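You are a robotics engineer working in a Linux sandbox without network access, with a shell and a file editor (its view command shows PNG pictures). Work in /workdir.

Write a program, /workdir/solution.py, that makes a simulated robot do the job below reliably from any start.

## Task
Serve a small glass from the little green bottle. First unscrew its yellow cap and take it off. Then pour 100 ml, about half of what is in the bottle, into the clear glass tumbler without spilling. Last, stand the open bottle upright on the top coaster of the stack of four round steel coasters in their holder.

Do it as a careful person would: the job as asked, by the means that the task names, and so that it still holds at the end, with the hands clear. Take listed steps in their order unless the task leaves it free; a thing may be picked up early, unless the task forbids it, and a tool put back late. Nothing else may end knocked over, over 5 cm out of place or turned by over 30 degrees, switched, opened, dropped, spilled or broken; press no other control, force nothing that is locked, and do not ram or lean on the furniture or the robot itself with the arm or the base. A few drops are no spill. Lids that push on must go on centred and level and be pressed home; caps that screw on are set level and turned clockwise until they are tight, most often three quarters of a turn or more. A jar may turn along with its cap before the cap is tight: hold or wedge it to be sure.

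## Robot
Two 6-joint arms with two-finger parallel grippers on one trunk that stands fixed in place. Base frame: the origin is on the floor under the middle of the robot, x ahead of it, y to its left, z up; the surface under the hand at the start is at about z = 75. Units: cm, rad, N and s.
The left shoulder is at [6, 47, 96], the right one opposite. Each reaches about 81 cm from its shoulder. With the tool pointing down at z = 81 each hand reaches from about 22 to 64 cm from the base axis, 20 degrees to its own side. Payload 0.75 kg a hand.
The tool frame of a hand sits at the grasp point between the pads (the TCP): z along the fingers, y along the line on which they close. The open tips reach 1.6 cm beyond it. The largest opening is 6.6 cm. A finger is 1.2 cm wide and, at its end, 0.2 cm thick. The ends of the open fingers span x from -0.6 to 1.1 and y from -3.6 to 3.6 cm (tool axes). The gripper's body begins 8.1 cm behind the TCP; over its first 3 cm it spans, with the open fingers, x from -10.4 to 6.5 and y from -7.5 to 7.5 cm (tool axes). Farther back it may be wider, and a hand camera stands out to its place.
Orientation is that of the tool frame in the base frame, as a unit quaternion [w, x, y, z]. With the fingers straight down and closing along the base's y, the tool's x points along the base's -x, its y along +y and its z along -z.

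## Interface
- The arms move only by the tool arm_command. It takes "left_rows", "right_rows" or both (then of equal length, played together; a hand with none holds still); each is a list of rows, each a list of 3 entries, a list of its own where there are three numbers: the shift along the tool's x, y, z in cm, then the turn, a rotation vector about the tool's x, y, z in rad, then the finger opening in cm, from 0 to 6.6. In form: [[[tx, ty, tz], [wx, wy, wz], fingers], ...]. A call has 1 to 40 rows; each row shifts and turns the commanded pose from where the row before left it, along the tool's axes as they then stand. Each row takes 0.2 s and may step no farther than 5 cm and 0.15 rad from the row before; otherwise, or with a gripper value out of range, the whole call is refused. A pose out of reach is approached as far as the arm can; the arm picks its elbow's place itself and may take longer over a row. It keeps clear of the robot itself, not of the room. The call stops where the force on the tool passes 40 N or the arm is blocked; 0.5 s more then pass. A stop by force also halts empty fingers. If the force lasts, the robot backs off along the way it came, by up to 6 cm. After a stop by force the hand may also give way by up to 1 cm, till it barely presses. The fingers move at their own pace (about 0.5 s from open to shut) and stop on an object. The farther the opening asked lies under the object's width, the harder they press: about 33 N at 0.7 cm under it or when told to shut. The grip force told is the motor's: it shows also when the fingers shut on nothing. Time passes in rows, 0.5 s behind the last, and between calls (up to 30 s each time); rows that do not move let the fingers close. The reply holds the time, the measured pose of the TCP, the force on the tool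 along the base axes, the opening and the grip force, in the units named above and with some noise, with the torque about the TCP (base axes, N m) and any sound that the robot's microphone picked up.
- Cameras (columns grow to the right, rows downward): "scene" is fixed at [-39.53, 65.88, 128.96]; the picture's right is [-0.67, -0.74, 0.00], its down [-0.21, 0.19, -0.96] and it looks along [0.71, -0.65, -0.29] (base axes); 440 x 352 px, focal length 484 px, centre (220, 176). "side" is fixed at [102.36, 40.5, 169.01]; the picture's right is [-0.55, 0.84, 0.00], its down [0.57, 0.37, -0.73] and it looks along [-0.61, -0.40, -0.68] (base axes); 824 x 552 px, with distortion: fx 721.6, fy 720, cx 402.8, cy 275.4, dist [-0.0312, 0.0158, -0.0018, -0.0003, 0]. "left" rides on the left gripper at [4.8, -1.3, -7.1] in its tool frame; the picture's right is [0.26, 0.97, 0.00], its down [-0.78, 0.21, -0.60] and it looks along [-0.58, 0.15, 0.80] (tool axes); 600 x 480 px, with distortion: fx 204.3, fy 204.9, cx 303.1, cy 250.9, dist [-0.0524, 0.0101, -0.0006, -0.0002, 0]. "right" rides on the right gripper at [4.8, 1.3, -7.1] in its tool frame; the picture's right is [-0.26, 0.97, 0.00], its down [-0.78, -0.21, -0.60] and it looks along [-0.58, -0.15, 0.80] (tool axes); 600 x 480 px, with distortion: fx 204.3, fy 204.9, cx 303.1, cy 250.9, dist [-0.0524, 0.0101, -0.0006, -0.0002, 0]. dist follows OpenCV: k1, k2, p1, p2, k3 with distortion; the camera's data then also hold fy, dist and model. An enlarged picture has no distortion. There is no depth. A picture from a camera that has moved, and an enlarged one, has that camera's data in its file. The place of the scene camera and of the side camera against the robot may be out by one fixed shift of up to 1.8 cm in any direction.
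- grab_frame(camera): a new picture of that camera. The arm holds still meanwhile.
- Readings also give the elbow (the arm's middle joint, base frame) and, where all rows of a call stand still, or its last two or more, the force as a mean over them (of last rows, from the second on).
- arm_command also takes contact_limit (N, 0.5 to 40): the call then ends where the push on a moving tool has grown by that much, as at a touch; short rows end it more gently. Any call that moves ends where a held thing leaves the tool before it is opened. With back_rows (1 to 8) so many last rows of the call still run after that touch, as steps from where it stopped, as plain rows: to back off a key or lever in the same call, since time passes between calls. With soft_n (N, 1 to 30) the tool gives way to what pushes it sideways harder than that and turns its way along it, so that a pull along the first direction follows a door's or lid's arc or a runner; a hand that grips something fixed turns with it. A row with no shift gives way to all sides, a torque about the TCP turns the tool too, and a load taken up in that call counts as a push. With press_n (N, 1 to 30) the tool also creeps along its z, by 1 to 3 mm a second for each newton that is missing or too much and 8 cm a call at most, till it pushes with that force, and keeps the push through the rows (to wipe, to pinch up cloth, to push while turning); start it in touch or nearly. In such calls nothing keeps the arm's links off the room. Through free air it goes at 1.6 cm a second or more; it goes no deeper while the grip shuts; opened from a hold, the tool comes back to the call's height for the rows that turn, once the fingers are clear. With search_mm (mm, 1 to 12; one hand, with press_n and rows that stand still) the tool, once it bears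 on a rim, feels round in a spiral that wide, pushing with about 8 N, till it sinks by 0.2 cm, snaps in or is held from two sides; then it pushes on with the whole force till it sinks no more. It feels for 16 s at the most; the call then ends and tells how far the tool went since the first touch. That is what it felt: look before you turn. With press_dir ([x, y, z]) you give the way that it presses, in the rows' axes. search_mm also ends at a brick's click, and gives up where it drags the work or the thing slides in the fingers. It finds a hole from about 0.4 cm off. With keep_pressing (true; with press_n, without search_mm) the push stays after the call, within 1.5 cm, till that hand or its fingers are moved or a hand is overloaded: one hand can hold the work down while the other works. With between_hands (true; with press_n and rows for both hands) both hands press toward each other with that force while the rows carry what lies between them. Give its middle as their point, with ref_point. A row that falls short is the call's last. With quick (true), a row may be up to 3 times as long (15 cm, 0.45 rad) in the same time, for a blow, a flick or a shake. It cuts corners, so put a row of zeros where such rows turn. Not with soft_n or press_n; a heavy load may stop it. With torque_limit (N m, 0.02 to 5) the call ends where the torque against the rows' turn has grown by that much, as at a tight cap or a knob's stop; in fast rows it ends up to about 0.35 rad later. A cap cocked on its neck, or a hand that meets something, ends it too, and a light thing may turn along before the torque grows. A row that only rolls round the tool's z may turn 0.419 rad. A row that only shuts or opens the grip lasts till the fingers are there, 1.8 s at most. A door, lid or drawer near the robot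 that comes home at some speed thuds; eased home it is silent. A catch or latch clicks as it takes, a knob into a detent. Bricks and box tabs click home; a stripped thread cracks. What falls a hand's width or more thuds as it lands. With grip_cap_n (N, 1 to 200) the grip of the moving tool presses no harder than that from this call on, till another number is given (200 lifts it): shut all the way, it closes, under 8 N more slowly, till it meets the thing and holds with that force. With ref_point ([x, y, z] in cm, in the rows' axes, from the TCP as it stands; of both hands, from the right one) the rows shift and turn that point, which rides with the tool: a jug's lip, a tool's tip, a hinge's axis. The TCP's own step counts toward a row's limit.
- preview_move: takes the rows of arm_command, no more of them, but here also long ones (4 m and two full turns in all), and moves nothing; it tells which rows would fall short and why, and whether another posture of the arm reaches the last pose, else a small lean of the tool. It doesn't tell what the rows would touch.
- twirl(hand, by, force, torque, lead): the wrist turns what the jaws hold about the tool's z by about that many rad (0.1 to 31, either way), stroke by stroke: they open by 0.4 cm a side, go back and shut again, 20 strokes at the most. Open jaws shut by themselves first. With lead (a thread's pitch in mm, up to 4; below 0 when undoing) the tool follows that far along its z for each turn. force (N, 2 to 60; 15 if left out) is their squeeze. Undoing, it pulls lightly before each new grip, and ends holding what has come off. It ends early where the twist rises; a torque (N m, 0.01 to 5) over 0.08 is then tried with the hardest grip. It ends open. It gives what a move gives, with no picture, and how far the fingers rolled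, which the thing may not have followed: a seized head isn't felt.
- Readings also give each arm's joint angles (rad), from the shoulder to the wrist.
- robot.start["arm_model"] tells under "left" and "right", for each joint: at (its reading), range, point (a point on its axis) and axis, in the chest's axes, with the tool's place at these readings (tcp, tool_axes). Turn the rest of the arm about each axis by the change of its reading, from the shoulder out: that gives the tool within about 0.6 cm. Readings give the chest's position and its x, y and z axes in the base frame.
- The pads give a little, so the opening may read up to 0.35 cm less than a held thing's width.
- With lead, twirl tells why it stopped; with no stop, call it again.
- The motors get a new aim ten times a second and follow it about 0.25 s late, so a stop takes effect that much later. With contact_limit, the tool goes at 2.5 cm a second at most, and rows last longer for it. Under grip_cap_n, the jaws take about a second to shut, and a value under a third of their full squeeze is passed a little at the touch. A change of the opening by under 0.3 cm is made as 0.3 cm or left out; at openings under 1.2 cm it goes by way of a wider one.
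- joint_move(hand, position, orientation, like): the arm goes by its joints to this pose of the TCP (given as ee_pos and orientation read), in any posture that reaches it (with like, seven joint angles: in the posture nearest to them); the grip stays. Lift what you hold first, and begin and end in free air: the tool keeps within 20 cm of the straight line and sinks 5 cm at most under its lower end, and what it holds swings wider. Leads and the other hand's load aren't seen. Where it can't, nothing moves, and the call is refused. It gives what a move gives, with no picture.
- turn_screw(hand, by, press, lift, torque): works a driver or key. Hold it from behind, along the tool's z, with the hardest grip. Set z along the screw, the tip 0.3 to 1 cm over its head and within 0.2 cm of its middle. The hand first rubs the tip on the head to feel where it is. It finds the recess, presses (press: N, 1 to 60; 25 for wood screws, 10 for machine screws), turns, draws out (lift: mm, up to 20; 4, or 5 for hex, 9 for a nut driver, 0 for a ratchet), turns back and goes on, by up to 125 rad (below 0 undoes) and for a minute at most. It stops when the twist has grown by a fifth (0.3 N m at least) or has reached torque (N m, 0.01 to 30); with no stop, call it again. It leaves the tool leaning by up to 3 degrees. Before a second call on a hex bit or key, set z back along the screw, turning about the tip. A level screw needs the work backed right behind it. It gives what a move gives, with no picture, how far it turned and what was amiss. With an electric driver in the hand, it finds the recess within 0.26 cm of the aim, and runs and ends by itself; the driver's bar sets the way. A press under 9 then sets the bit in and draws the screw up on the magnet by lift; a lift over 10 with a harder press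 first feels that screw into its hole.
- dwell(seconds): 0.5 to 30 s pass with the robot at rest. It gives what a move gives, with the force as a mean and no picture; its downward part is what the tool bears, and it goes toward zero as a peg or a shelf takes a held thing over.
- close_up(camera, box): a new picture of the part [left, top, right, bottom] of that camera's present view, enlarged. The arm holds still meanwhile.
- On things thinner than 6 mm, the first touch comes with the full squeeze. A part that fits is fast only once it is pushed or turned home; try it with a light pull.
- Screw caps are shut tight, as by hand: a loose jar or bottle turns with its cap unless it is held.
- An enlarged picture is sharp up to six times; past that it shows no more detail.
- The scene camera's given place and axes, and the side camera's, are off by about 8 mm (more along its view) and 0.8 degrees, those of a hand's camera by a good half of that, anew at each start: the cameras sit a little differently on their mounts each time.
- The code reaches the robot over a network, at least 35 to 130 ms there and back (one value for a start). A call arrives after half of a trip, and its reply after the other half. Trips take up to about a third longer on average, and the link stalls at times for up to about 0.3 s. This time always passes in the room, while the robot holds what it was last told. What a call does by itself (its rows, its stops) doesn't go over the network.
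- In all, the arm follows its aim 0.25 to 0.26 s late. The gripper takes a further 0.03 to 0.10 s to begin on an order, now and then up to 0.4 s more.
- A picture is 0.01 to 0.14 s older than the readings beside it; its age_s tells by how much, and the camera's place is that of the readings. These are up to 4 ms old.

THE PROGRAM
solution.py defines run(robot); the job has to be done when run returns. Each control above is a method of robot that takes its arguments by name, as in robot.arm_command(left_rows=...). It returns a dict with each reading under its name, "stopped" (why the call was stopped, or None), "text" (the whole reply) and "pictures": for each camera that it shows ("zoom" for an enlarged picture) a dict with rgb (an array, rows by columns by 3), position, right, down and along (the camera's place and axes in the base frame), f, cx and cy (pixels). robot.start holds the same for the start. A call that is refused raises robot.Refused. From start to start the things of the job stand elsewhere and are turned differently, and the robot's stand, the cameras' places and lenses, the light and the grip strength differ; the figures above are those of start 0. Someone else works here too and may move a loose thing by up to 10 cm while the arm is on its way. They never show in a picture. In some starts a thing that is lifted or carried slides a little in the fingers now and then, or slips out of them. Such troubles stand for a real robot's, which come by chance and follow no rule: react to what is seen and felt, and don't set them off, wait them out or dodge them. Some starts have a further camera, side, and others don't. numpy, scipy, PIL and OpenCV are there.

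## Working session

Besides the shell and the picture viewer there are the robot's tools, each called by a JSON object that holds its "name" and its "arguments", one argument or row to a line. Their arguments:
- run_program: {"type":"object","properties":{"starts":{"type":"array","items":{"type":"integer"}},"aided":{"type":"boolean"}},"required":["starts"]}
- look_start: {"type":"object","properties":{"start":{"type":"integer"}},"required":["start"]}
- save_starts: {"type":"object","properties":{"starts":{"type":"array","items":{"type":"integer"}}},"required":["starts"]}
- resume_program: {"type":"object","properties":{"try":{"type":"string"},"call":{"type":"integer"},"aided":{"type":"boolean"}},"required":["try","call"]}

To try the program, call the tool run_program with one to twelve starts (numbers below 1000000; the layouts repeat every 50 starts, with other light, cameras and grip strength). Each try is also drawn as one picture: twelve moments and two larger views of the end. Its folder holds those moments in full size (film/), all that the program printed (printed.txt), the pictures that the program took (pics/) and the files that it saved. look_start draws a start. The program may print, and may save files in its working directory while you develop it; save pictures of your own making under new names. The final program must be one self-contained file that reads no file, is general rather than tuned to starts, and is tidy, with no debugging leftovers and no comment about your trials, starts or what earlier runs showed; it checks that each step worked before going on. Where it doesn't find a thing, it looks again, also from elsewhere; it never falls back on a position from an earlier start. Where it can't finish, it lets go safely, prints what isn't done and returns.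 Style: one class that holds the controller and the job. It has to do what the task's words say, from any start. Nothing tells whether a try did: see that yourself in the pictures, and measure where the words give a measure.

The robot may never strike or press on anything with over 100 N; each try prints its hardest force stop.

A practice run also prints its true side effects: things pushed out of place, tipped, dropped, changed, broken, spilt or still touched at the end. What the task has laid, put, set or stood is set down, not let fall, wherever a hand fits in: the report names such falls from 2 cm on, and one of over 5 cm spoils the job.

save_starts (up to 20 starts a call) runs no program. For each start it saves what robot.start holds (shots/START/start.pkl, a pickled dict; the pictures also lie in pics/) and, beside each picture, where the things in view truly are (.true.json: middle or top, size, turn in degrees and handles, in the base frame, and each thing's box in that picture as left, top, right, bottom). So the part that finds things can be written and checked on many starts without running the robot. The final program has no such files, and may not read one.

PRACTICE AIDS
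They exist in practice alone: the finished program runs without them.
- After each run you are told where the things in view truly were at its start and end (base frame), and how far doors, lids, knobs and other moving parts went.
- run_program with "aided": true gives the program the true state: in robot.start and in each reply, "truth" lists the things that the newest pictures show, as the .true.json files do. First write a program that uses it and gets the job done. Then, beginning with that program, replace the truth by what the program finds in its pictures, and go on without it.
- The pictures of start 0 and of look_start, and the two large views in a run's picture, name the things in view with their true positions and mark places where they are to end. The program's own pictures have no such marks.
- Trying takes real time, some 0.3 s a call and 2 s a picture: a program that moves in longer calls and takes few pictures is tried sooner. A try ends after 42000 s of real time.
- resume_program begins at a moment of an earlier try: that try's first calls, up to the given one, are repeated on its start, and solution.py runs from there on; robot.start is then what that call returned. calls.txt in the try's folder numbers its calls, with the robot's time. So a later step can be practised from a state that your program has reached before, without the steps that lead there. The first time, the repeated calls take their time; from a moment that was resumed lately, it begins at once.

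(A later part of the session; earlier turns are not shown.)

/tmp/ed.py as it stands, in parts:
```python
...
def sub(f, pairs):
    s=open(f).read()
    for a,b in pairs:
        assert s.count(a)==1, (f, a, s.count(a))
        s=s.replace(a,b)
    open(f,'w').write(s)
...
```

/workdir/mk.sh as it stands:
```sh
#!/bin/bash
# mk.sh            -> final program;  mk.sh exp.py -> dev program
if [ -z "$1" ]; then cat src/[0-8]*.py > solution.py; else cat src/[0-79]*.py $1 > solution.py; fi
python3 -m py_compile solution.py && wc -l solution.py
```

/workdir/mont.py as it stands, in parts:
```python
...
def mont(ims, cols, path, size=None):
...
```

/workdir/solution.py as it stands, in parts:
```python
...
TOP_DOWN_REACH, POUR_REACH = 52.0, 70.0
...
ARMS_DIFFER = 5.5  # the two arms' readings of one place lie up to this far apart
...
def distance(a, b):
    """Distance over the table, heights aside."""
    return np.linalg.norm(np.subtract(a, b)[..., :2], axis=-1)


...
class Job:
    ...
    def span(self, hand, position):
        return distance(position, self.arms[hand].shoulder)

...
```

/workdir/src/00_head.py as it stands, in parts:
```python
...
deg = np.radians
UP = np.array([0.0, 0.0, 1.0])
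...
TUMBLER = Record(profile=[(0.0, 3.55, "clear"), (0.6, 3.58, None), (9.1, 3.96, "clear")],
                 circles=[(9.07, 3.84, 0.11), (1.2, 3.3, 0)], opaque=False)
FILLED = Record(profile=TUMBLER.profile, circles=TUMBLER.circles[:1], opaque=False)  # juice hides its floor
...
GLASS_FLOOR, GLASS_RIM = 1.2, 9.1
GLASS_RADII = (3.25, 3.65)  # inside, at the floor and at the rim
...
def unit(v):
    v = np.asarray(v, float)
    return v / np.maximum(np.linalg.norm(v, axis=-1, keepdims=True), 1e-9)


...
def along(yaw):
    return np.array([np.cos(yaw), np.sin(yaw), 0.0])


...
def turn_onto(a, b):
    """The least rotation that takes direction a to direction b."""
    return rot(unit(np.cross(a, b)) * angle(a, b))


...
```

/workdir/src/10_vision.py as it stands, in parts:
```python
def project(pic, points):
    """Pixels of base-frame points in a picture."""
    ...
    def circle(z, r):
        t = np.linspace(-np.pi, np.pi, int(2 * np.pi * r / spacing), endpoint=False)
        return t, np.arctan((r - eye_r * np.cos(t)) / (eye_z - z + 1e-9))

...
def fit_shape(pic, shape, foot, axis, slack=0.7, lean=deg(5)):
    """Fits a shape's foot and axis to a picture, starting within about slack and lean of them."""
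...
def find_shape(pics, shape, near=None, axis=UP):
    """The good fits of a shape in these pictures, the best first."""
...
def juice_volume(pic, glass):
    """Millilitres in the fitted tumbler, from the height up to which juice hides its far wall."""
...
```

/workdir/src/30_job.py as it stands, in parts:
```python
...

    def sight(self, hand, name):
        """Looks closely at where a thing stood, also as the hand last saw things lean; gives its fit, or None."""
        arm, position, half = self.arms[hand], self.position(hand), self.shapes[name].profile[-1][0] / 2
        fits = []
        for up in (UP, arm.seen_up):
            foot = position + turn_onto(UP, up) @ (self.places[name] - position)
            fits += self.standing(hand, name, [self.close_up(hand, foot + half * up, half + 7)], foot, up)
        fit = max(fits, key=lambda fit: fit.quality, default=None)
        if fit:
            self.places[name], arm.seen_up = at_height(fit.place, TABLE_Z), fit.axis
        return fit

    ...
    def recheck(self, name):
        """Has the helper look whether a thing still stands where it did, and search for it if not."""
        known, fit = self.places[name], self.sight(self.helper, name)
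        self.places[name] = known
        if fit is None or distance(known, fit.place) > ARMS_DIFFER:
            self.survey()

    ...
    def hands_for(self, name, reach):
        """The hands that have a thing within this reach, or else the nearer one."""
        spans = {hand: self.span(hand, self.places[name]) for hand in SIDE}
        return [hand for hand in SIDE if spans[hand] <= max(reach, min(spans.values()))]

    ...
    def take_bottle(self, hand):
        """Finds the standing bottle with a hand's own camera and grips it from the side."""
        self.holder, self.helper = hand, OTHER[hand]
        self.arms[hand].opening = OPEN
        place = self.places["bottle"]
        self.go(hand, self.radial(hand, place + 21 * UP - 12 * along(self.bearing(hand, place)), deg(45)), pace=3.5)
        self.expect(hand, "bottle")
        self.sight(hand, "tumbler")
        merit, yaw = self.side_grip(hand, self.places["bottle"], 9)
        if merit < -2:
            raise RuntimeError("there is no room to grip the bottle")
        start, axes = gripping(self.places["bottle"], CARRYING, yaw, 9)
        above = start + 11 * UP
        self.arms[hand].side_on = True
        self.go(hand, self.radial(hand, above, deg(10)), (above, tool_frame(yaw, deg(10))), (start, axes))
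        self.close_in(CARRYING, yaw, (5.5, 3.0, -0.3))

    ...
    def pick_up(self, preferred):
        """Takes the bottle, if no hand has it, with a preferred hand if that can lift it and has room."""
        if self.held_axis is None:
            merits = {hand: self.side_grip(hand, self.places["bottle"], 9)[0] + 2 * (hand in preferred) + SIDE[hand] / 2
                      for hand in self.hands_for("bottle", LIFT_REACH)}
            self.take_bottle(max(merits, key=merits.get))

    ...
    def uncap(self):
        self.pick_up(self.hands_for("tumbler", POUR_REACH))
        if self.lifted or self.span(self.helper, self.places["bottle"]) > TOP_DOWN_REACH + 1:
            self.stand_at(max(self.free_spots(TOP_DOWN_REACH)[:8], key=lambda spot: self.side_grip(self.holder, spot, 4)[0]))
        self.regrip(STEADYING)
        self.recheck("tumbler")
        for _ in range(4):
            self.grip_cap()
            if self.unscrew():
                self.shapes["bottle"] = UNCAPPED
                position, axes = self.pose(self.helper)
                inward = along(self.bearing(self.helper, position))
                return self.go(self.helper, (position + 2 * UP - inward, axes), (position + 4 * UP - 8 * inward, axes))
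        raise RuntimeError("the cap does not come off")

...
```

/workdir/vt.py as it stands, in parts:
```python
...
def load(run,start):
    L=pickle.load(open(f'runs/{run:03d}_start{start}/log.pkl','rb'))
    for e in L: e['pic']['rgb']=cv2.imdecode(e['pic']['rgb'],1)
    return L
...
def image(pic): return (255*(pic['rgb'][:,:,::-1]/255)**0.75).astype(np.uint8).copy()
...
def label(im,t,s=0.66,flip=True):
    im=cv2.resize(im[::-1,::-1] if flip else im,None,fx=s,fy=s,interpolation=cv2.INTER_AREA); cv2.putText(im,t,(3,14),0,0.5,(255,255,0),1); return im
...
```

View /workdir/v/h.png

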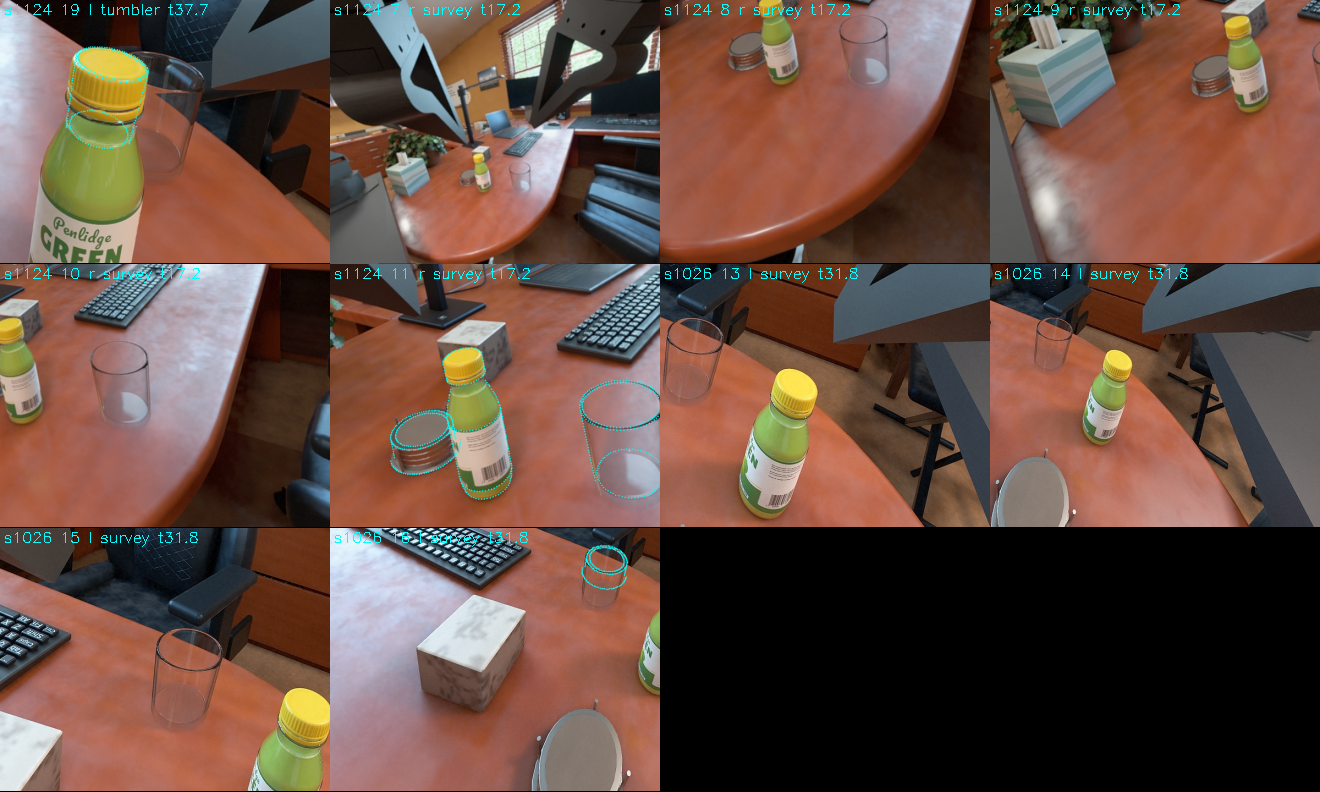

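```bash
cd /workdir && python3 - <<'E'
exec(open('/tmp/ed.py').read())
f='src/30_job.py'
sub(f,[
('''    def sight(self, hand, name):
''','''    def sight(self, hand, name, within=np.inf):
'''),
('''        fit = max(fits, key=lambda fit: fit.quality, default=None)
        if fit:
''','''        fits = [fit for fit in fits if distance(fit.place, self.places[name]) < within]
        fit = max(fits, key=lambda fit: fit.quality, default=None)
        if fit:
'''),
('''        self.sight(hand, "tumbler")
''','''        self.sight(hand, "tumbler", within=ARMS_DIFFER)  # the bottle may hide it and be taken for it
'''),
('''        self.pick_up(self.hands_for("tumbler", POUR_REACH))
        if self.lifted or self.span(self.helper, self.places["bottle"]) > TOP_DOWN_REACH + 1:
''','''        self.pick_up(self.hands_for("tumbler", POUR_REACH))
        if self.lifted or self.span(self.helper, self.places["bottle"]) > TOP_DOWN_REACH + 1:
            self.recheck("tumbler")
'''),
])
sub('src/90_dev.py',[("""    def sight(self, hand, name):
        self.tag = name; return super().sight(hand, name)""","""    def sight(self, hand, name, **k):
        self.tag = name; return super().sight(hand, name, **k)""")])
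E
timeout 560 python3 t_plan.py 2>&1 | grep -c ERR; ./mk.sh; python3 -m pyflakes solution.py 2>&1 | head; awk 'length>130' solution.py | wc -l
```

```text
1
1115 solution.py
python3.13: No module named pyflakes
0
```

```bash
cd /workdir && timeout 560 python3 t_plan.py 2>&1 | grep ERR | cut -c1-330; sed -n 60,100p t_plan.py | cut -c1-240
```

```text
16 110s high38/28 left spot[36.7 -5.4] cap[36.7 -5.4] aside[30.7  5.1] l-t l-c spot[46.2 19.5] {'b-edge': (3.9, 'carry')} ERR stand_on_coasters: the bottle does not stand square on the coaster
    def gauge(s,g): s.served=100*hasattr(s,'streamed'); return s.served
    def refit(s,f): return f
    def stream(s,g):
        for t in (15,35): s.tip(deg(t))
        s.streamed=1
find_shape=lambda *a,**k:[]
for _n in 'survey regrip take_aside take_bottle stand_at grip_cap unscrew put_cap_down pour stand_on_coasters let_go watch carry'.split():
    def _w(n):
        def f(s,*a,**k):
            old=s.tag; s.tag=n
            if n=='take_bottle': s.ev.append(a[0])
            if n=='take_aside': s.ev.append(f'cap{a[0][:2]}')
            if n=='watch': s.ev.append(s.holder[0]+'-'+a[0][0])
            r=getattr(Job,n)(s,*a,**k); s.tag=old
            if n=='take_aside': s.ev.append(f'aside{s.position(s.holder)[:2]}')
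            return r
        return f
    setattr(Mock,_n,_w(_n))
if __name__=='__main__':
  for st in range(30):
    c=Mock(pickle.load(open(f'shots/{st}/start.pkl','rb')),truth(st),np.random.default_rng(st))
    try: c.survey(); c.uncap(); c.put_cap_down(); c.pour(); c.stand_on_coasters(); err=''
    except RuntimeError as e: err=f'ERR {c.tag}: {e}'
    lim={'arms':0.5,'upright':-25,'tumbler':1,'torque':6,'edge':4,'b-edge':4,'b-tumbler':1}
    print(st,f'{c.rows*0.2:.0f}s high{c.high.real:.0f}/{c.high.imag:.0f}',*c.ev,{k:(float(v[0]),v[1]) for k,v in c.min.items() if v[0]<lim.get(k,1.5) and k!='table'},err)
```

```bash
cd /workdir && ./mk.sh && cp solution.py final_v2.py && cp -r src src_ctx10 && tail -5 solution.py
```

```text
1115 solution.py
            print("Done:" if done else "Not done:", step)


def run(robot):
    Job(robot).run()
```

{"name": "run_program", "arguments": {
  "starts": [30,31,32,33,34]
}}

```text
start 30: the program ran to its end; ended at 283 s after 262 calls; force stops 0; side effects: none; picture: runs/031_start30/film.png
truly, at the start (base frame, cm): smoothie bottle middle [32.8, 6.3, 82.4], turned 109.0 degrees; tumbler middle [58.1, -3.9, 79.6], turned 91.0 degrees; steel coaster middle [46.0, 14.0, 77.7], turned -90.0 degrees; lid middle [32.8, 6.3, 89.4], turned 109.0 degrees; paper tissue middle [27.3, 37.5, 87.3], its own corners [[26.3, 39.9, 81.0], [28.1, 34.9, 81.0], [28.5, 34.6, 93.5], [26.4, 40.6, 93.5]], 5% lying open; steel coaster middle [46.0, 14.0, 77.0], turned -90.0 degrees; steel coaster middle [46.0, 14.0, 76.3], turned -90.0 degrees; tissue box middle [27.2, 37.5, 81.4], turned -70.0 degrees; steel coaster middle [46.0, 14.0, 75.6], turned -90.0 degrees; coaster holder middle [46.0, 14.0, 76.8], turned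 -90.0 degrees; marble paperweight middle [63.5, 19.7, 78.6], turned -80.0 degrees; potted ivy middle [37.0, 58.2, 84.1], turned -90.0 degrees
truly, at the end (base frame, cm): smoothie bottle middle [46.3, 13.9, 85.5], turned 132.0 degrees; tumbler middle [58.1, -3.9, 79.6], turned 91.0 degrees; steel coaster middle [46.0, 13.9, 77.7], turned -90.0 degrees; lid middle [38.4, 6.8, 75.7], turned -61.0 degrees; paper tissue middle [27.3, 37.5, 87.3], its own corners [[26.3, 39.9, 81.0], [28.1, 34.9, 81.0], [28.5, 34.6, 93.5], [26.4, 40.6, 93.5]], 5% lying open; steel coaster middle [46.0, 13.9, 77.0], turned -90.0 degrees; steel coaster middle [46.0, 14.0, 76.3], turned -90.0 degrees; steel coaster middle [46.0, 14.0, 75.6], turned -90.0 degrees; coaster holder middle [46.0, 14.0, 76.8], turned -90.0 degrees; tissue box middle [27.2, 37.5, 81.4], turned -70.0 degrees; marble paperweight middle [63.5, 19.7, 78.6], turned -80.0 degrees; potted ivy middle [37.0, 58.2, 84.1], turned -90.0 degrees; near keyboard accent key middle [75.9, 6.6, 77.1], slid to -0.0 (shut 0.0, open 0.4); near keyboard tab key middle [76.4, 4.7, 77.0], slid to -0.0 (shut 0.0, open 0.4); near keyboard caps key middle [76.7, 2.8, 77.0], slid to -0.0 (shut 0.0, open 0.4); near keyboard shift key middle [77.2, 0.9, 76.9], slid to -0.0 (shut 0.0, open 0.4)
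truly, parts that move: near keyboard accent key slides from 0 (shut) to 4 (open) mm: -0 at the start, -0 to -0 on the way, -0 at the end; near keyboard escape key slides from 0 (shut) to 4 (open) mm: -0 at the start, -0 to -0 on the way, -0 at the end; near keyboard tab key slides from 0 (shut) to 4 (open) mm: -0 at the start, -0 to -0 on the way, -0 at the end; near keyboard ctrl key slides from 0 (shut) to 4 (open) mm: -0 at the start, -0 to -0 on the way, -0 at the end; near keyboard caps key slides from 0 (shut) to 4 (open) mm: -0 at the start, -0 to -0 on the way, -0 at the end; near keyboard shift key slides from 0 (shut) to 4 (open) mm: -0 at the start, -0 to -0 on the way, -0 at the end; near keyboard function one key slides from 0 (shut) to 4 (open) mm: -0 at the start, -0 to -0 on the way, -0 at the end; near keyboard one key slides from 0 (shut) to 4 (open) mm: -0 at the start, -0 to -0 on the way, -0 at the end
About 97 ml are in the tumbler.
Done: unscrewing the cap
Done: pouring 100 ml
Done: standing the bottle on the coasters

start 31: the program ran to its end; ended at 303 s after 297 calls; force stops 0; side effects: none; picture: runs/031_start31/film.png
truly, at the start (base frame, cm): smoothie bottle middle [38.8, -4.8, 82.4], turned -149.0 degrees; tumbler middle [59.1, -10.8, 79.6], turned 11.0 degrees; steel coaster middle [46.0, 14.0, 77.7], turned -90.0 degrees; lid middle [38.8, -4.8, 89.4], turned -149.0 degrees; steel coaster middle [46.0, 14.0, 77.0], turned -90.0 degrees; paper tissue middle [27.3, 37.5, 87.3], its own corners [[26.3, 39.9, 81.0], [28.1, 34.9, 81.0], [28.4, 34.6, 93.5], [26.4, 40.6, 93.5]], 5% lying open; steel coaster middle [46.0, 14.0, 76.3], turned -90.0 degrees; steel coaster middle [46.0, 14.0, 75.6], turned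 -90.0 degrees; coaster holder middle [46.0, 14.0, 76.8], turned -90.0 degrees; tissue box middle [27.2, 37.5, 81.4], turned -70.0 degrees
truly, at the end (base frame, cm): smoothie bottle middle [46.3, 13.6, 85.5], turned -112.0 degrees; tumbler middle [59.1, -10.8, 79.6], turned 11.0 degrees; steel coaster middle [46.1, 13.9, 77.7], turned -91.0 degrees; lid middle [38.0, 6.6, 75.7], turned 43.0 degrees; steel coaster middle [46.1, 14.0, 77.0], turned -90.0 degrees; steel coaster middle [46.0, 14.0, 76.3], turned -90.0 degrees; paper tissue middle [27.3, 37.5, 87.3], its own corners [[26.3, 39.9, 81.0], [28.1, 34.9, 81.0], [28.4, 34.6, 93.5], [26.4, 40.6, 93.5]], 5% lying open; steel coaster middle [46.0, 14.0, 75.6], turned -90.0 degrees; coaster holder middle [46.0, 14.0, 76.8], turned -90.0 degrees; tissue box middle [27.2, 37.5, 81.4], turned -70.0 degrees; marble paperweight middle [70.7, 16.0, 78.6], turned -80.0 degrees; potted ivy middle [37.0, 58.2, 84.1], turned -90.0 degrees
truly, parts that move: near keyboard ctrl key slides from 0 (shut) to 4 (open) mm: -0 at the start, -0 to -0 on the way, -0 at the end; near keyboard accent key slides from 0 (shut) to 4 (open) mm: -0 at the start, -0 to -0 on the way, -0 at the end; near keyboard escape key slides from 0 (shut) to 4 (open) mm: -0 at the start, -0 to -0 on the way, -0 at the end; near keyboard tab key slides from 0 (shut) to 4 (open) mm: -0 at the start, -0 to -0 on the way, -0 at the end; near keyboard function one key slides from 0 (shut) to 4 (open) mm: -0 at the start, -0 to -0 on the way, -0 at the end; near keyboard caps key slides from 0 (shut) to 4 (open) mm: -0 at the start, -0 to -0 on the way, -0 at the end; near keyboard one key slides from 0 (shut) to 4 (open) mm: -0 at the start, -0 to -0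 on the way, -0 at the end; near keyboard shift key slides from 0 (shut) to 4 (open) mm: -0 at the start, -0 to -0 on the way, -0 at the end
Mishap: the bottle has slid in the fingers
About 98 ml are in the tumbler.
Done: unscrewing the cap
Done: pouring 100 ml
Done: standing the bottle on the coasters

start 32: the program ran to its end; ended at 271 s after 279 calls; force stops 0; side effects: none; picture: runs/031_start32/film.png
truly, at the start (base frame, cm): smoothie bottle middle [47.2, 3.4, 82.4], turned 132.0 degrees; tumbler middle [59.2, -9.3, 79.6], turned -153.0 degrees; steel coaster middle [46.0, 14.0, 77.7], turned -90.0 degrees; lid middle [47.2, 3.4, 89.4], turned 132.0 degrees; paper tissue middle [27.3, 37.5, 87.3], its own corners [[26.3, 39.9, 81.0], [28.1, 34.9, 81.0], [28.5, 34.6, 93.5], [26.4, 40.6, 93.5]], 5% lying open; steel coaster middle [46.0, 14.0, 77.0], turned -90.0 degrees; steel coaster middle [46.0, 14.0, 76.3], turned -90.0 degrees; steel coaster middle [46.0, 14.0, 75.6], turned -90.0 degrees; coaster holder middle [46.0, 14.0, 76.8], turned -90.0 degrees; tissue box middle [27.2, 37.5, 81.4], turned -70.0 degrees
truly, at the end (base frame, cm): smoothie bottle middle [45.8, 13.7, 85.5], turned 159.0 degrees; tumbler middle [59.2, -9.3, 79.6], turned -153.0 degrees; steel coaster middle [46.1, 13.8, 77.7], turned -91.0 degrees; lid middle [38.5, 6.6, 75.7], turned 9.0 degrees; steel coaster middle [46.0, 13.8, 77.0], turned -90.0 degrees; steel coaster middle [46.0, 13.9, 76.3], turned -90.0 degrees; steel coaster middle [46.0, 13.9, 75.6], turned -90.0 degrees; paper tissue middle [27.3, 37.5, 87.3], its own corners [[26.3, 39.9, 81.0], [28.1, 34.9, 81.0], [28.5, 34.6, 93.5], [26.4, 40.6, 93.5]], 5% lying open; coaster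 holder middle [46.0, 14.0, 76.8], turned -90.0 degrees; tissue box middle [27.2, 37.5, 81.4], turned -70.0 degrees; marble paperweight middle [63.5, 24.0, 78.6], turned -80.0 degrees; near keyboard ctrl key middle [76.3, 3.3, 76.9], slid to -0.0 (shut 0.0, open 0.4); potted ivy middle [37.0, 58.2, 84.1], turned -90.0 degrees; near keyboard caps key middle [76.7, 7.1, 77.0], slid to -0.0 (shut 0.0, open 0.4); near keyboard tab key middle [76.4, 9.0, 77.0], slid to -0.0 (shut 0.0, open 0.4); near keyboard shift key middle [77.2, 5.2, 76.9], slid to -0.0 (shut 0.0, open 0.4)
truly, parts that move: near keyboard ctrl key slides from 0 (shut) to 4 (open) mm: -0 at the start, -0 to -0 on the way, -0 at the end; near keyboard shift key slides from 0 (shut) to 4 (open) mm: -0 at the start, -0 to -0 on the way, -0 at the end; near keyboard caps key slides from 0 (shut) to 4 (open) mm: -0 at the start, -0 to -0 on the way, -0 at the end; near keyboard tab key slides from 0 (shut) to 4 (open) mm: -0 at the start, -0 to -0 on the way, -0 at the end; near keyboard accent key slides from 0 (shut) to 4 (open) mm: -0 at the start, -0 to -0 on the way, -0 at the end; near keyboard escape key slides from 0 (shut) to 4 (open) mm: -0 at the start, -0 to -0 on the way, -0 at the end; near keyboard one key slides from 0 (shut) to 4 (open) mm: -0 at the start, -0 to -0 on the way, -0 at the end; near keyboard fn key slides from 0 (shut) to 4 (open) mm: -0 at the start, -0 to -0 on the way, -0 at the end
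About 97 ml are in the tumbler.
Done: unscrewing the cap
Done: pouring 100 ml
Done: standing the bottle on the coasters

start 33: the program ran to its end; ended at 287 s after 291 calls; force stops 0; side effects: none; picture: runs/031_start33/film.png
truly, at the start (base frame, cm): smoothie bottle middle [41.9, 3.0, 82.4], turned -2.0 degrees; tumbler middle [53.5, -5.2, 79.6], turned 57.0 degrees; steel coaster middle [46.0, 19.0, 77.7], turned -90.0 degrees; lid middle [41.9, 3.0, 89.4], turned -2.0 degrees; paper tissue middle [27.3, 42.5, 87.3], its own corners [[26.3, 44.9, 81.0], [28.1, 39.9, 81.0], [28.5, 39.6, 93.5], [26.4, 45.6, 93.5]], 5% lying open; steel coaster middle [46.0, 19.0, 77.0], turned -90.0 degrees; steel coaster middle [46.0, 19.0, 76.3], turned -90.0 degrees; steel coaster middle [46.0, 19.0, 75.6], turned -90.0 degrees; coaster holder middle [46.0, 19.0, 76.8], turned -90.0 degrees; tissue box middle [27.2, 42.5, 81.4], turned -70.0 degrees; marble paperweight middle [59.2, 21.0, 78.6], turned -80.0 degrees
truly, at the end (base frame, cm): smoothie bottle middle [46.1, 18.7, 85.5], turned 42.0 degrees; tumbler middle [53.5, -5.2, 79.6], turned 57.0 degrees; steel coaster middle [46.0, 18.9, 77.7], turned -90.0 degrees; lid middle [38.3, 7.9, 75.7], turned -165.0 degrees; steel coaster middle [46.0, 18.9, 77.0], turned -90.0 degrees; steel coaster middle [46.0, 18.9, 76.3], turned -90.0 degrees; steel coaster middle [46.0, 19.0, 75.6], turned -90.0 degrees; coaster holder middle [46.0, 19.0, 76.8], turned -90.0 degrees; paper tissue middle [27.3, 42.5, 87.3], its own corners [[26.3, 44.9, 81.0], [28.1, 39.9, 81.0], [28.5, 39.6, 93.5], [26.4, 45.6, 93.5]], 5% lying open; marble paperweight middle [59.2, 21.0, 78.6], turned -80.0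 degrees; tissue box middle [27.2, 42.5, 81.4], turned -70.0 degrees; near keyboard accent key middle [71.6, 7.9, 77.1], slid to -0.0 (shut 0.0, open 0.4); near keyboard escape key middle [71.6, 10.4, 77.2], slid to -0.0 (shut 0.0, open 0.4); near keyboard tab key middle [72.1, 6.0, 77.0], slid to -0.0 (shut 0.0, open 0.4); near keyboard ctrl key middle [72.0, 0.3, 76.9], slid to -0.0 (shut 0.0, open 0.4); near keyboard caps key middle [72.4, 4.1, 77.0], slid to -0.0 (shut 0.0, open 0.4)
truly, parts that move: desk lamp arm turns from 0 (shut) to 60 (open) degrees: -0 at the start, -0 to -0 on the way, -0 at the end; wooden lamp tag turns from -8 (shut) to 68 (open) degrees: -0 at the start, -0 to -0 on the way, -0 at the end; near keyboard escape key slides from 0 (shut) to 4 (open) mm: -0 at the start, -0 to -0 on the way, -0 at the end; near keyboard accent key slides from 0 (shut) to 4 (open) mm: -0 at the start, -0 to -0 on the way, -0 at the end; near keyboard ctrl key slides from 0 (shut) to 4 (open) mm: -0 at the start, -0 to -0 on the way, -0 at the end; near keyboard caps key slides from 0 (shut) to 4 (open) mm: -0 at the start, -0 to -0 on the way, -0 at the end; near keyboard tab key slides from 0 (shut) to 4 (open) mm: -0 at the start, -0 to -0 on the way, -0 at the end; near keyboard shift key slides from 0 (shut) to 4 (open) mm: -0 at the start, -0 to -0 on the way, -0 at the end
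About 99 ml are in the tumbler.
Done: unscrewing the cap
Done: pouring 100 ml
Done: standing the bottle on the coasters

start 34: the program ran to its end; ended at 257 s after 267 calls; force stops 0; side effects: none; picture: runs/031_start34/film.png
truly, at the start (base frame, cm): smoothie bottle middle [36.6, -6.8, 82.4], turned -128.0 degrees; tumbler middle [51.6, -10.2, 79.6], turned 53.0 degrees; steel coaster middle [46.0, 14.0, 77.7], turned -90.0 degrees; lid middle [36.6, -6.8, 89.4], turned -128.0 degrees; steel coaster middle [46.0, 14.0, 77.0], turned -90.0 degrees; steel coaster middle [46.0, 14.0, 76.3], turned -90.0 degrees; steel coaster middle [46.0, 14.0, 75.6], turned -90.0 degrees; coaster holder middle [46.0, 14.0, 76.8], turned -90.0 degrees; paper tissue middle [27.3, 37.5, 87.3], its own corners [[26.3, 39.9, 81.0], [28.1, 34.9, 81.0], [28.4, 34.6, 93.5], [26.4, 40.6, 93.5]], 5% lying open; tissue box middle [27.2, 37.5, 81.4], turned -70.0 degrees; marble paperweight middle [63.5, 6.2, 78.6], turned -80.0 degrees
truly, at the end (base frame, cm): smoothie bottle middle [46.2, 13.6, 85.5], turned -88.0 degrees; tumbler middle [51.6, -10.2, 79.6], turned 53.0 degrees; steel coaster middle [46.0, 13.9, 77.7], turned -90.0 degrees; lid middle [37.9, 6.4, 75.7], turned 64.0 degrees; steel coaster middle [46.0, 14.0, 77.0], turned -90.0 degrees; steel coaster middle [46.0, 14.0, 76.3], turned -90.0 degrees; steel coaster middle [46.0, 14.0, 75.6], turned -90.0 degrees; coaster holder middle [46.0, 14.0, 76.8], turned -90.0 degrees; paper tissue middle [27.3, 37.5, 87.3], its own corners [[26.3, 39.9, 81.0], [28.1, 34.9, 81.0], [28.4, 34.6, 93.5], [26.4, 40.6, 93.5]], 5% lying open; marble paperweight middle [63.5, 6.2, 78.6], turned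 -80.0 degrees; tissue box middle [27.2, 37.5, 81.4], turned -70.0 degrees; potted ivy middle [37.0, 58.2, 84.1], turned -90.0 degrees; near keyboard escape key middle [75.9, -4.4, 77.2], slid to -0.0 (shut 0.0, open 0.4); near keyboard accent key middle [75.9, -6.9, 77.1], slid to -0.0 (shut 0.0, open 0.4)
truly, parts that move: near keyboard accent key slides from 0 (shut) to 4 (open) mm: -0 at the start, -0 to -0 on the way, -0 at the end; near keyboard escape key slides from 0 (shut) to 4 (open) mm: -0 at the start, -0 to -0 on the way, -0 at the end; near keyboard ctrl key slides from 0 (shut) to 4 (open) mm: -0 at the start, -0 to -0 on the way, -0 at the end; near keyboard tab key slides from 0 (shut) to 4 (open) mm: -0 at the start, -0 to -0 on the way, -0 at the end; near keyboard caps key slides from 0 (shut) to 4 (open) mm: -0 at the start, -0 to -0 on the way, -0 at the end; near keyboard function one key slides from 0 (shut) to 4 (open) mm: -0 at the start, -0 to -0 on the way, -0 at the end; near keyboard one key slides from 0 (shut) to 4 (open) mm: -0 at the start, -0 to -0 on the way, -0 at the end; near keyboard function two key slides from 0 (shut) to 4 (open) mm: -0 at the start, -0 to -0 on the way, -0 at the end
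About 98 ml are in the tumbler.
Done: unscrewing the cap
Done: pouring 100 ml
Done: standing the bottle on the coasters
```

```bash
cd /workdir && ls runs/031_start30 runs/031_start30/film; ls runs/031_start30/pics | tail -12; cat mont.py; f=$(ls runs/031_start30/pics/*.json | tail -1); cat $f; grep -n dwell runs/031_start30/calls.txt
```

```text
runs/031_start30:
calls.txt
film
film.png
pics
printed.txt
solution.py

runs/031_start30/film:
00_0s.png
01_30s.png
02_46s.png
03_64s.png
04_88s.png
05_108s.png
06_131s.png
07_156s.png
08_183s.png
09_206s.png
10_245s.png
11_283s.png
275_zoom.json
275_zoom.png
276_zoom.json
276_zoom.png
278_zoom.json
278_zoom.png
280_zoom.json
280_zoom.png
288_zoom.json
288_zoom.png
292_zoom.json
292_zoom.png
import cv2, numpy as np
def mont(ims, cols, path, size=None):
    if size: ims=[cv2.resize(i,size,interpolation=cv2.INTER_AREA if i.shape[1]>size[0] else cv2.INTER_CUBIC) for i in ims]
    h=max(i.shape[0] for i in ims); w=max(i.shape[1] for i in ims)
    rows=(len(ims)+cols-1)//cols
    M=np.zeros((rows*h,cols*w,3),np.uint8)
    for k,i in enumerate(ims):
        if i.ndim==2: i=np.dstack([i]*3)
        M[k//cols*h:k//cols*h+i.shape[0],k%cols*w:k%cols*w+i.shape[1]]=i
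    cv2.imwrite(path,M)
{"position": [33.86, -9.84, 97.89], "right": [-0.8864, 0.4142, 0.2066], "down": [0.2009, -0.058, 0.9779], "along": [0.417, 0.9083, -0.0318], "f": 484.5, "cx": 395.6, "cy": 478.2, "age_s": 0.026}191:191 195.7 s dwell
```

View /workdir/runs/031_start31/film.png

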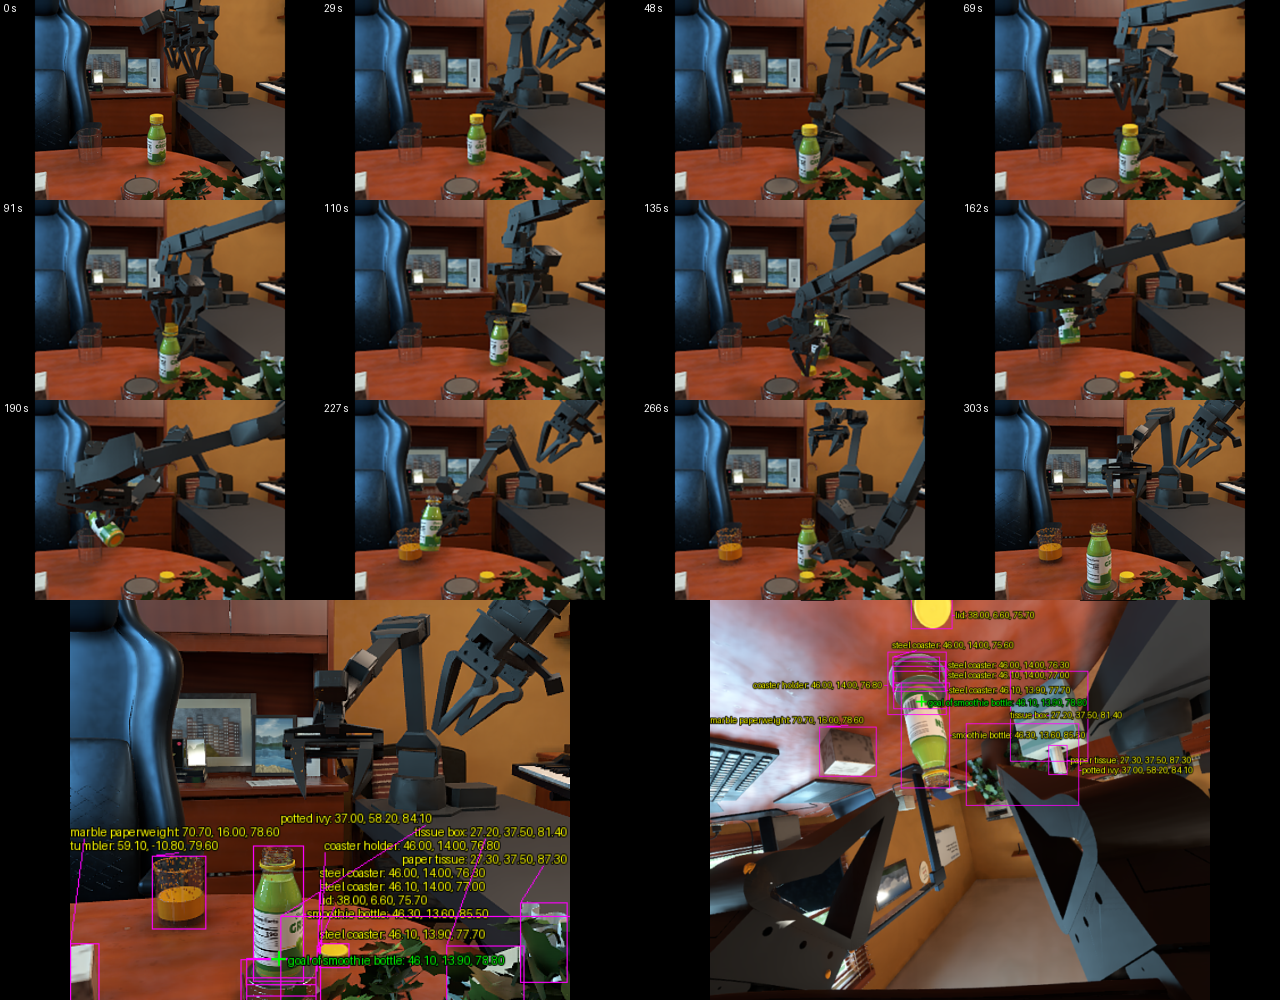

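```bash
cd /workdir && cat > check.py <<'E'
from vt import *
import json, re
def pic_of(png):
    j=json.load(open(png[:-3]+'json')); p={k:np.asarray(v) for k,v in j.items()}; p['rgb']=cv2.imread(png)[:,:,::-1].copy(); return p
H=np.arange(GLASS_FLOOR,GLASS_RIM,0.01); Rr=np.interp(H,(GLASS_FLOOR,GLASS_RIM),GLASS_RADII); V=np.cumsum(np.pi*Rr**2*0.01)
ims=[]
for d in [d for r in sys.argv[1:] for d in sorted(glob.glob(f'runs/{int(r):03d}_start*'))]:
    calls=open(d+'/calls.txt').read().strip().split('\n'); Z=sorted(glob.glob(d+'/pics/*_zoom.png'),key=lambda f:int(f.split('/')[-1].split('_')[0]))
    last=max(i for i,l in enumerate(calls) if 'dwell' in l); n=sum('close_up' in l for l in calls[:last]); assert len(Z)==sum('close_up' in l for l in calls)
    pic=pic_of(Z[n+2]); 
    # the dry tumbler in an earlier close-up from the same place
    best=None
    for k in range(n-1,max(n-60,0),-1):
        q=pic_of(Z[k])
        if np.linalg.norm(q['position']-pic['position'])>0.6: break
        if abs(q['f']-pic['f'])<8: first=q
    mid=first['position']+31*unit(first['along']+first['right']*(300-first['cx'])/first['f']+first['down']*(240-first['cy'])/first['f'])
    g=max([f for dz in (-2,2) for f in find_shape([first],TUMBLER,mid-4*UP+dz*unit(mid-first['position']))],key=lambda f:f.quality)
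    g=fit_shape(pic,FILLED,g.foot,g.axis,0.3,deg(1.5))
    im=image(pic)
    for ml,col in ((85,(255,120,0)),(100,(255,255,255)),(115,(0,0,255))):
        k=np.searchsorted(V,ml); P=g.foot+H[k]*g.axis+Rr[k]*np.array([along(t) for t in np.arange(0,6.28,0.1)])@turn_onto(UP,g.axis).T
        P=P[(P-g.foot-H[k]*g.axis)@(g.foot-pic['position'])>0]
        for u,v in project(pic,P): cv2.circle(im,(int(round(u)),int(round(v))),1,col,-1)
    c=project(pic,g.foot+4.2*g.axis).astype(int); im=cv2.getRectSubPix(im,(330,380),(float(c[0]),float(c[1])))
    ml=juice_volume(pic,g); print(d,f'{ml:.0f} ml q{g.quality:.2f}')
    end=cv2.imread(sorted(glob.glob(d+'/film/*.png'))[-1]); end=cv2.resize(end,(330,264),interpolation=cv2.INTER_AREA)
    ims.append(np.vstack([label(im,f'{d[9:]} {ml:.0f} ml',1.0),end]))
mont(ims,5,'v/h.png')
E
python3 check.py 31
```

```text
runs/031_start30 96 ml q0.51
runs/031_start31 95 ml q0.40
runs/031_start32 92 ml q0.42
runs/031_start33 94 ml q0.58
runs/031_start34 96 ml q0.55
```

View /workdir/v/h.png

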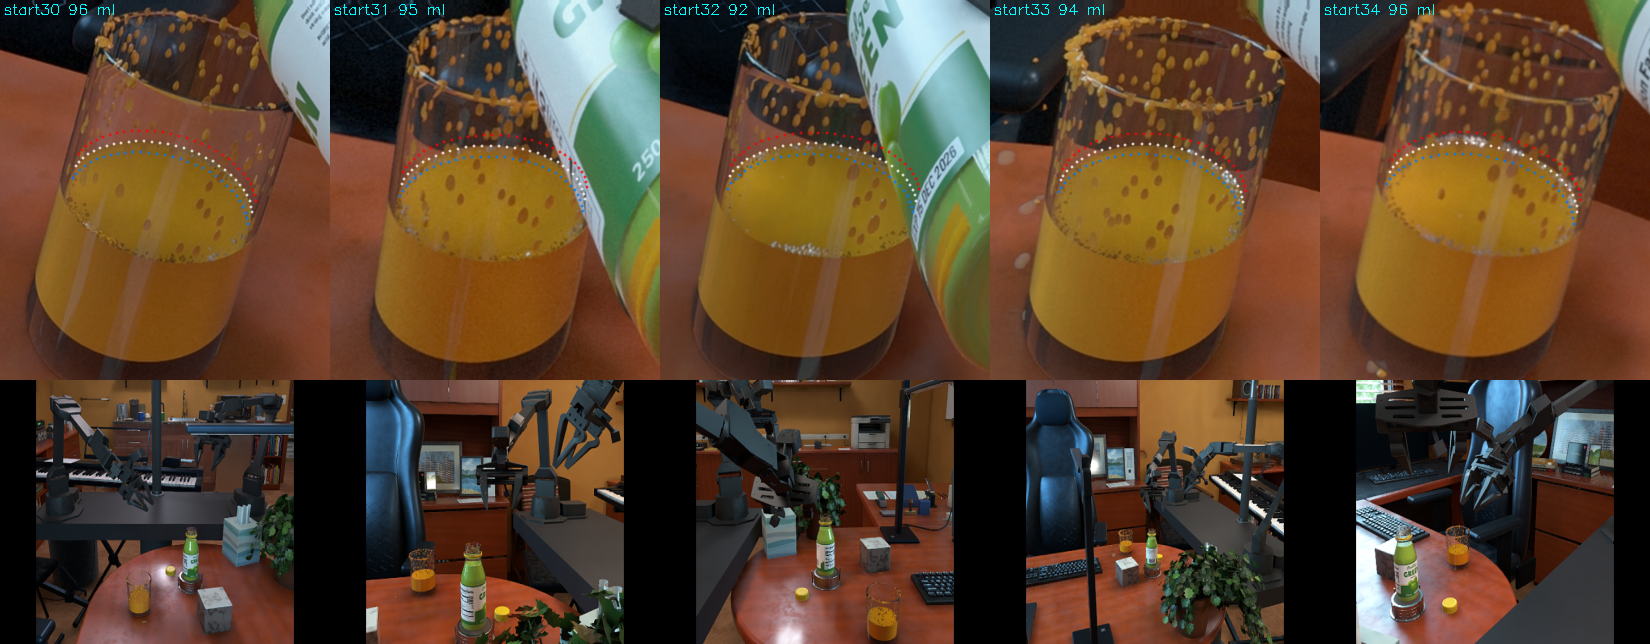

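```bash
cd /workdir
cmp solution.py final_v2.py
```

```text
(no output)
```

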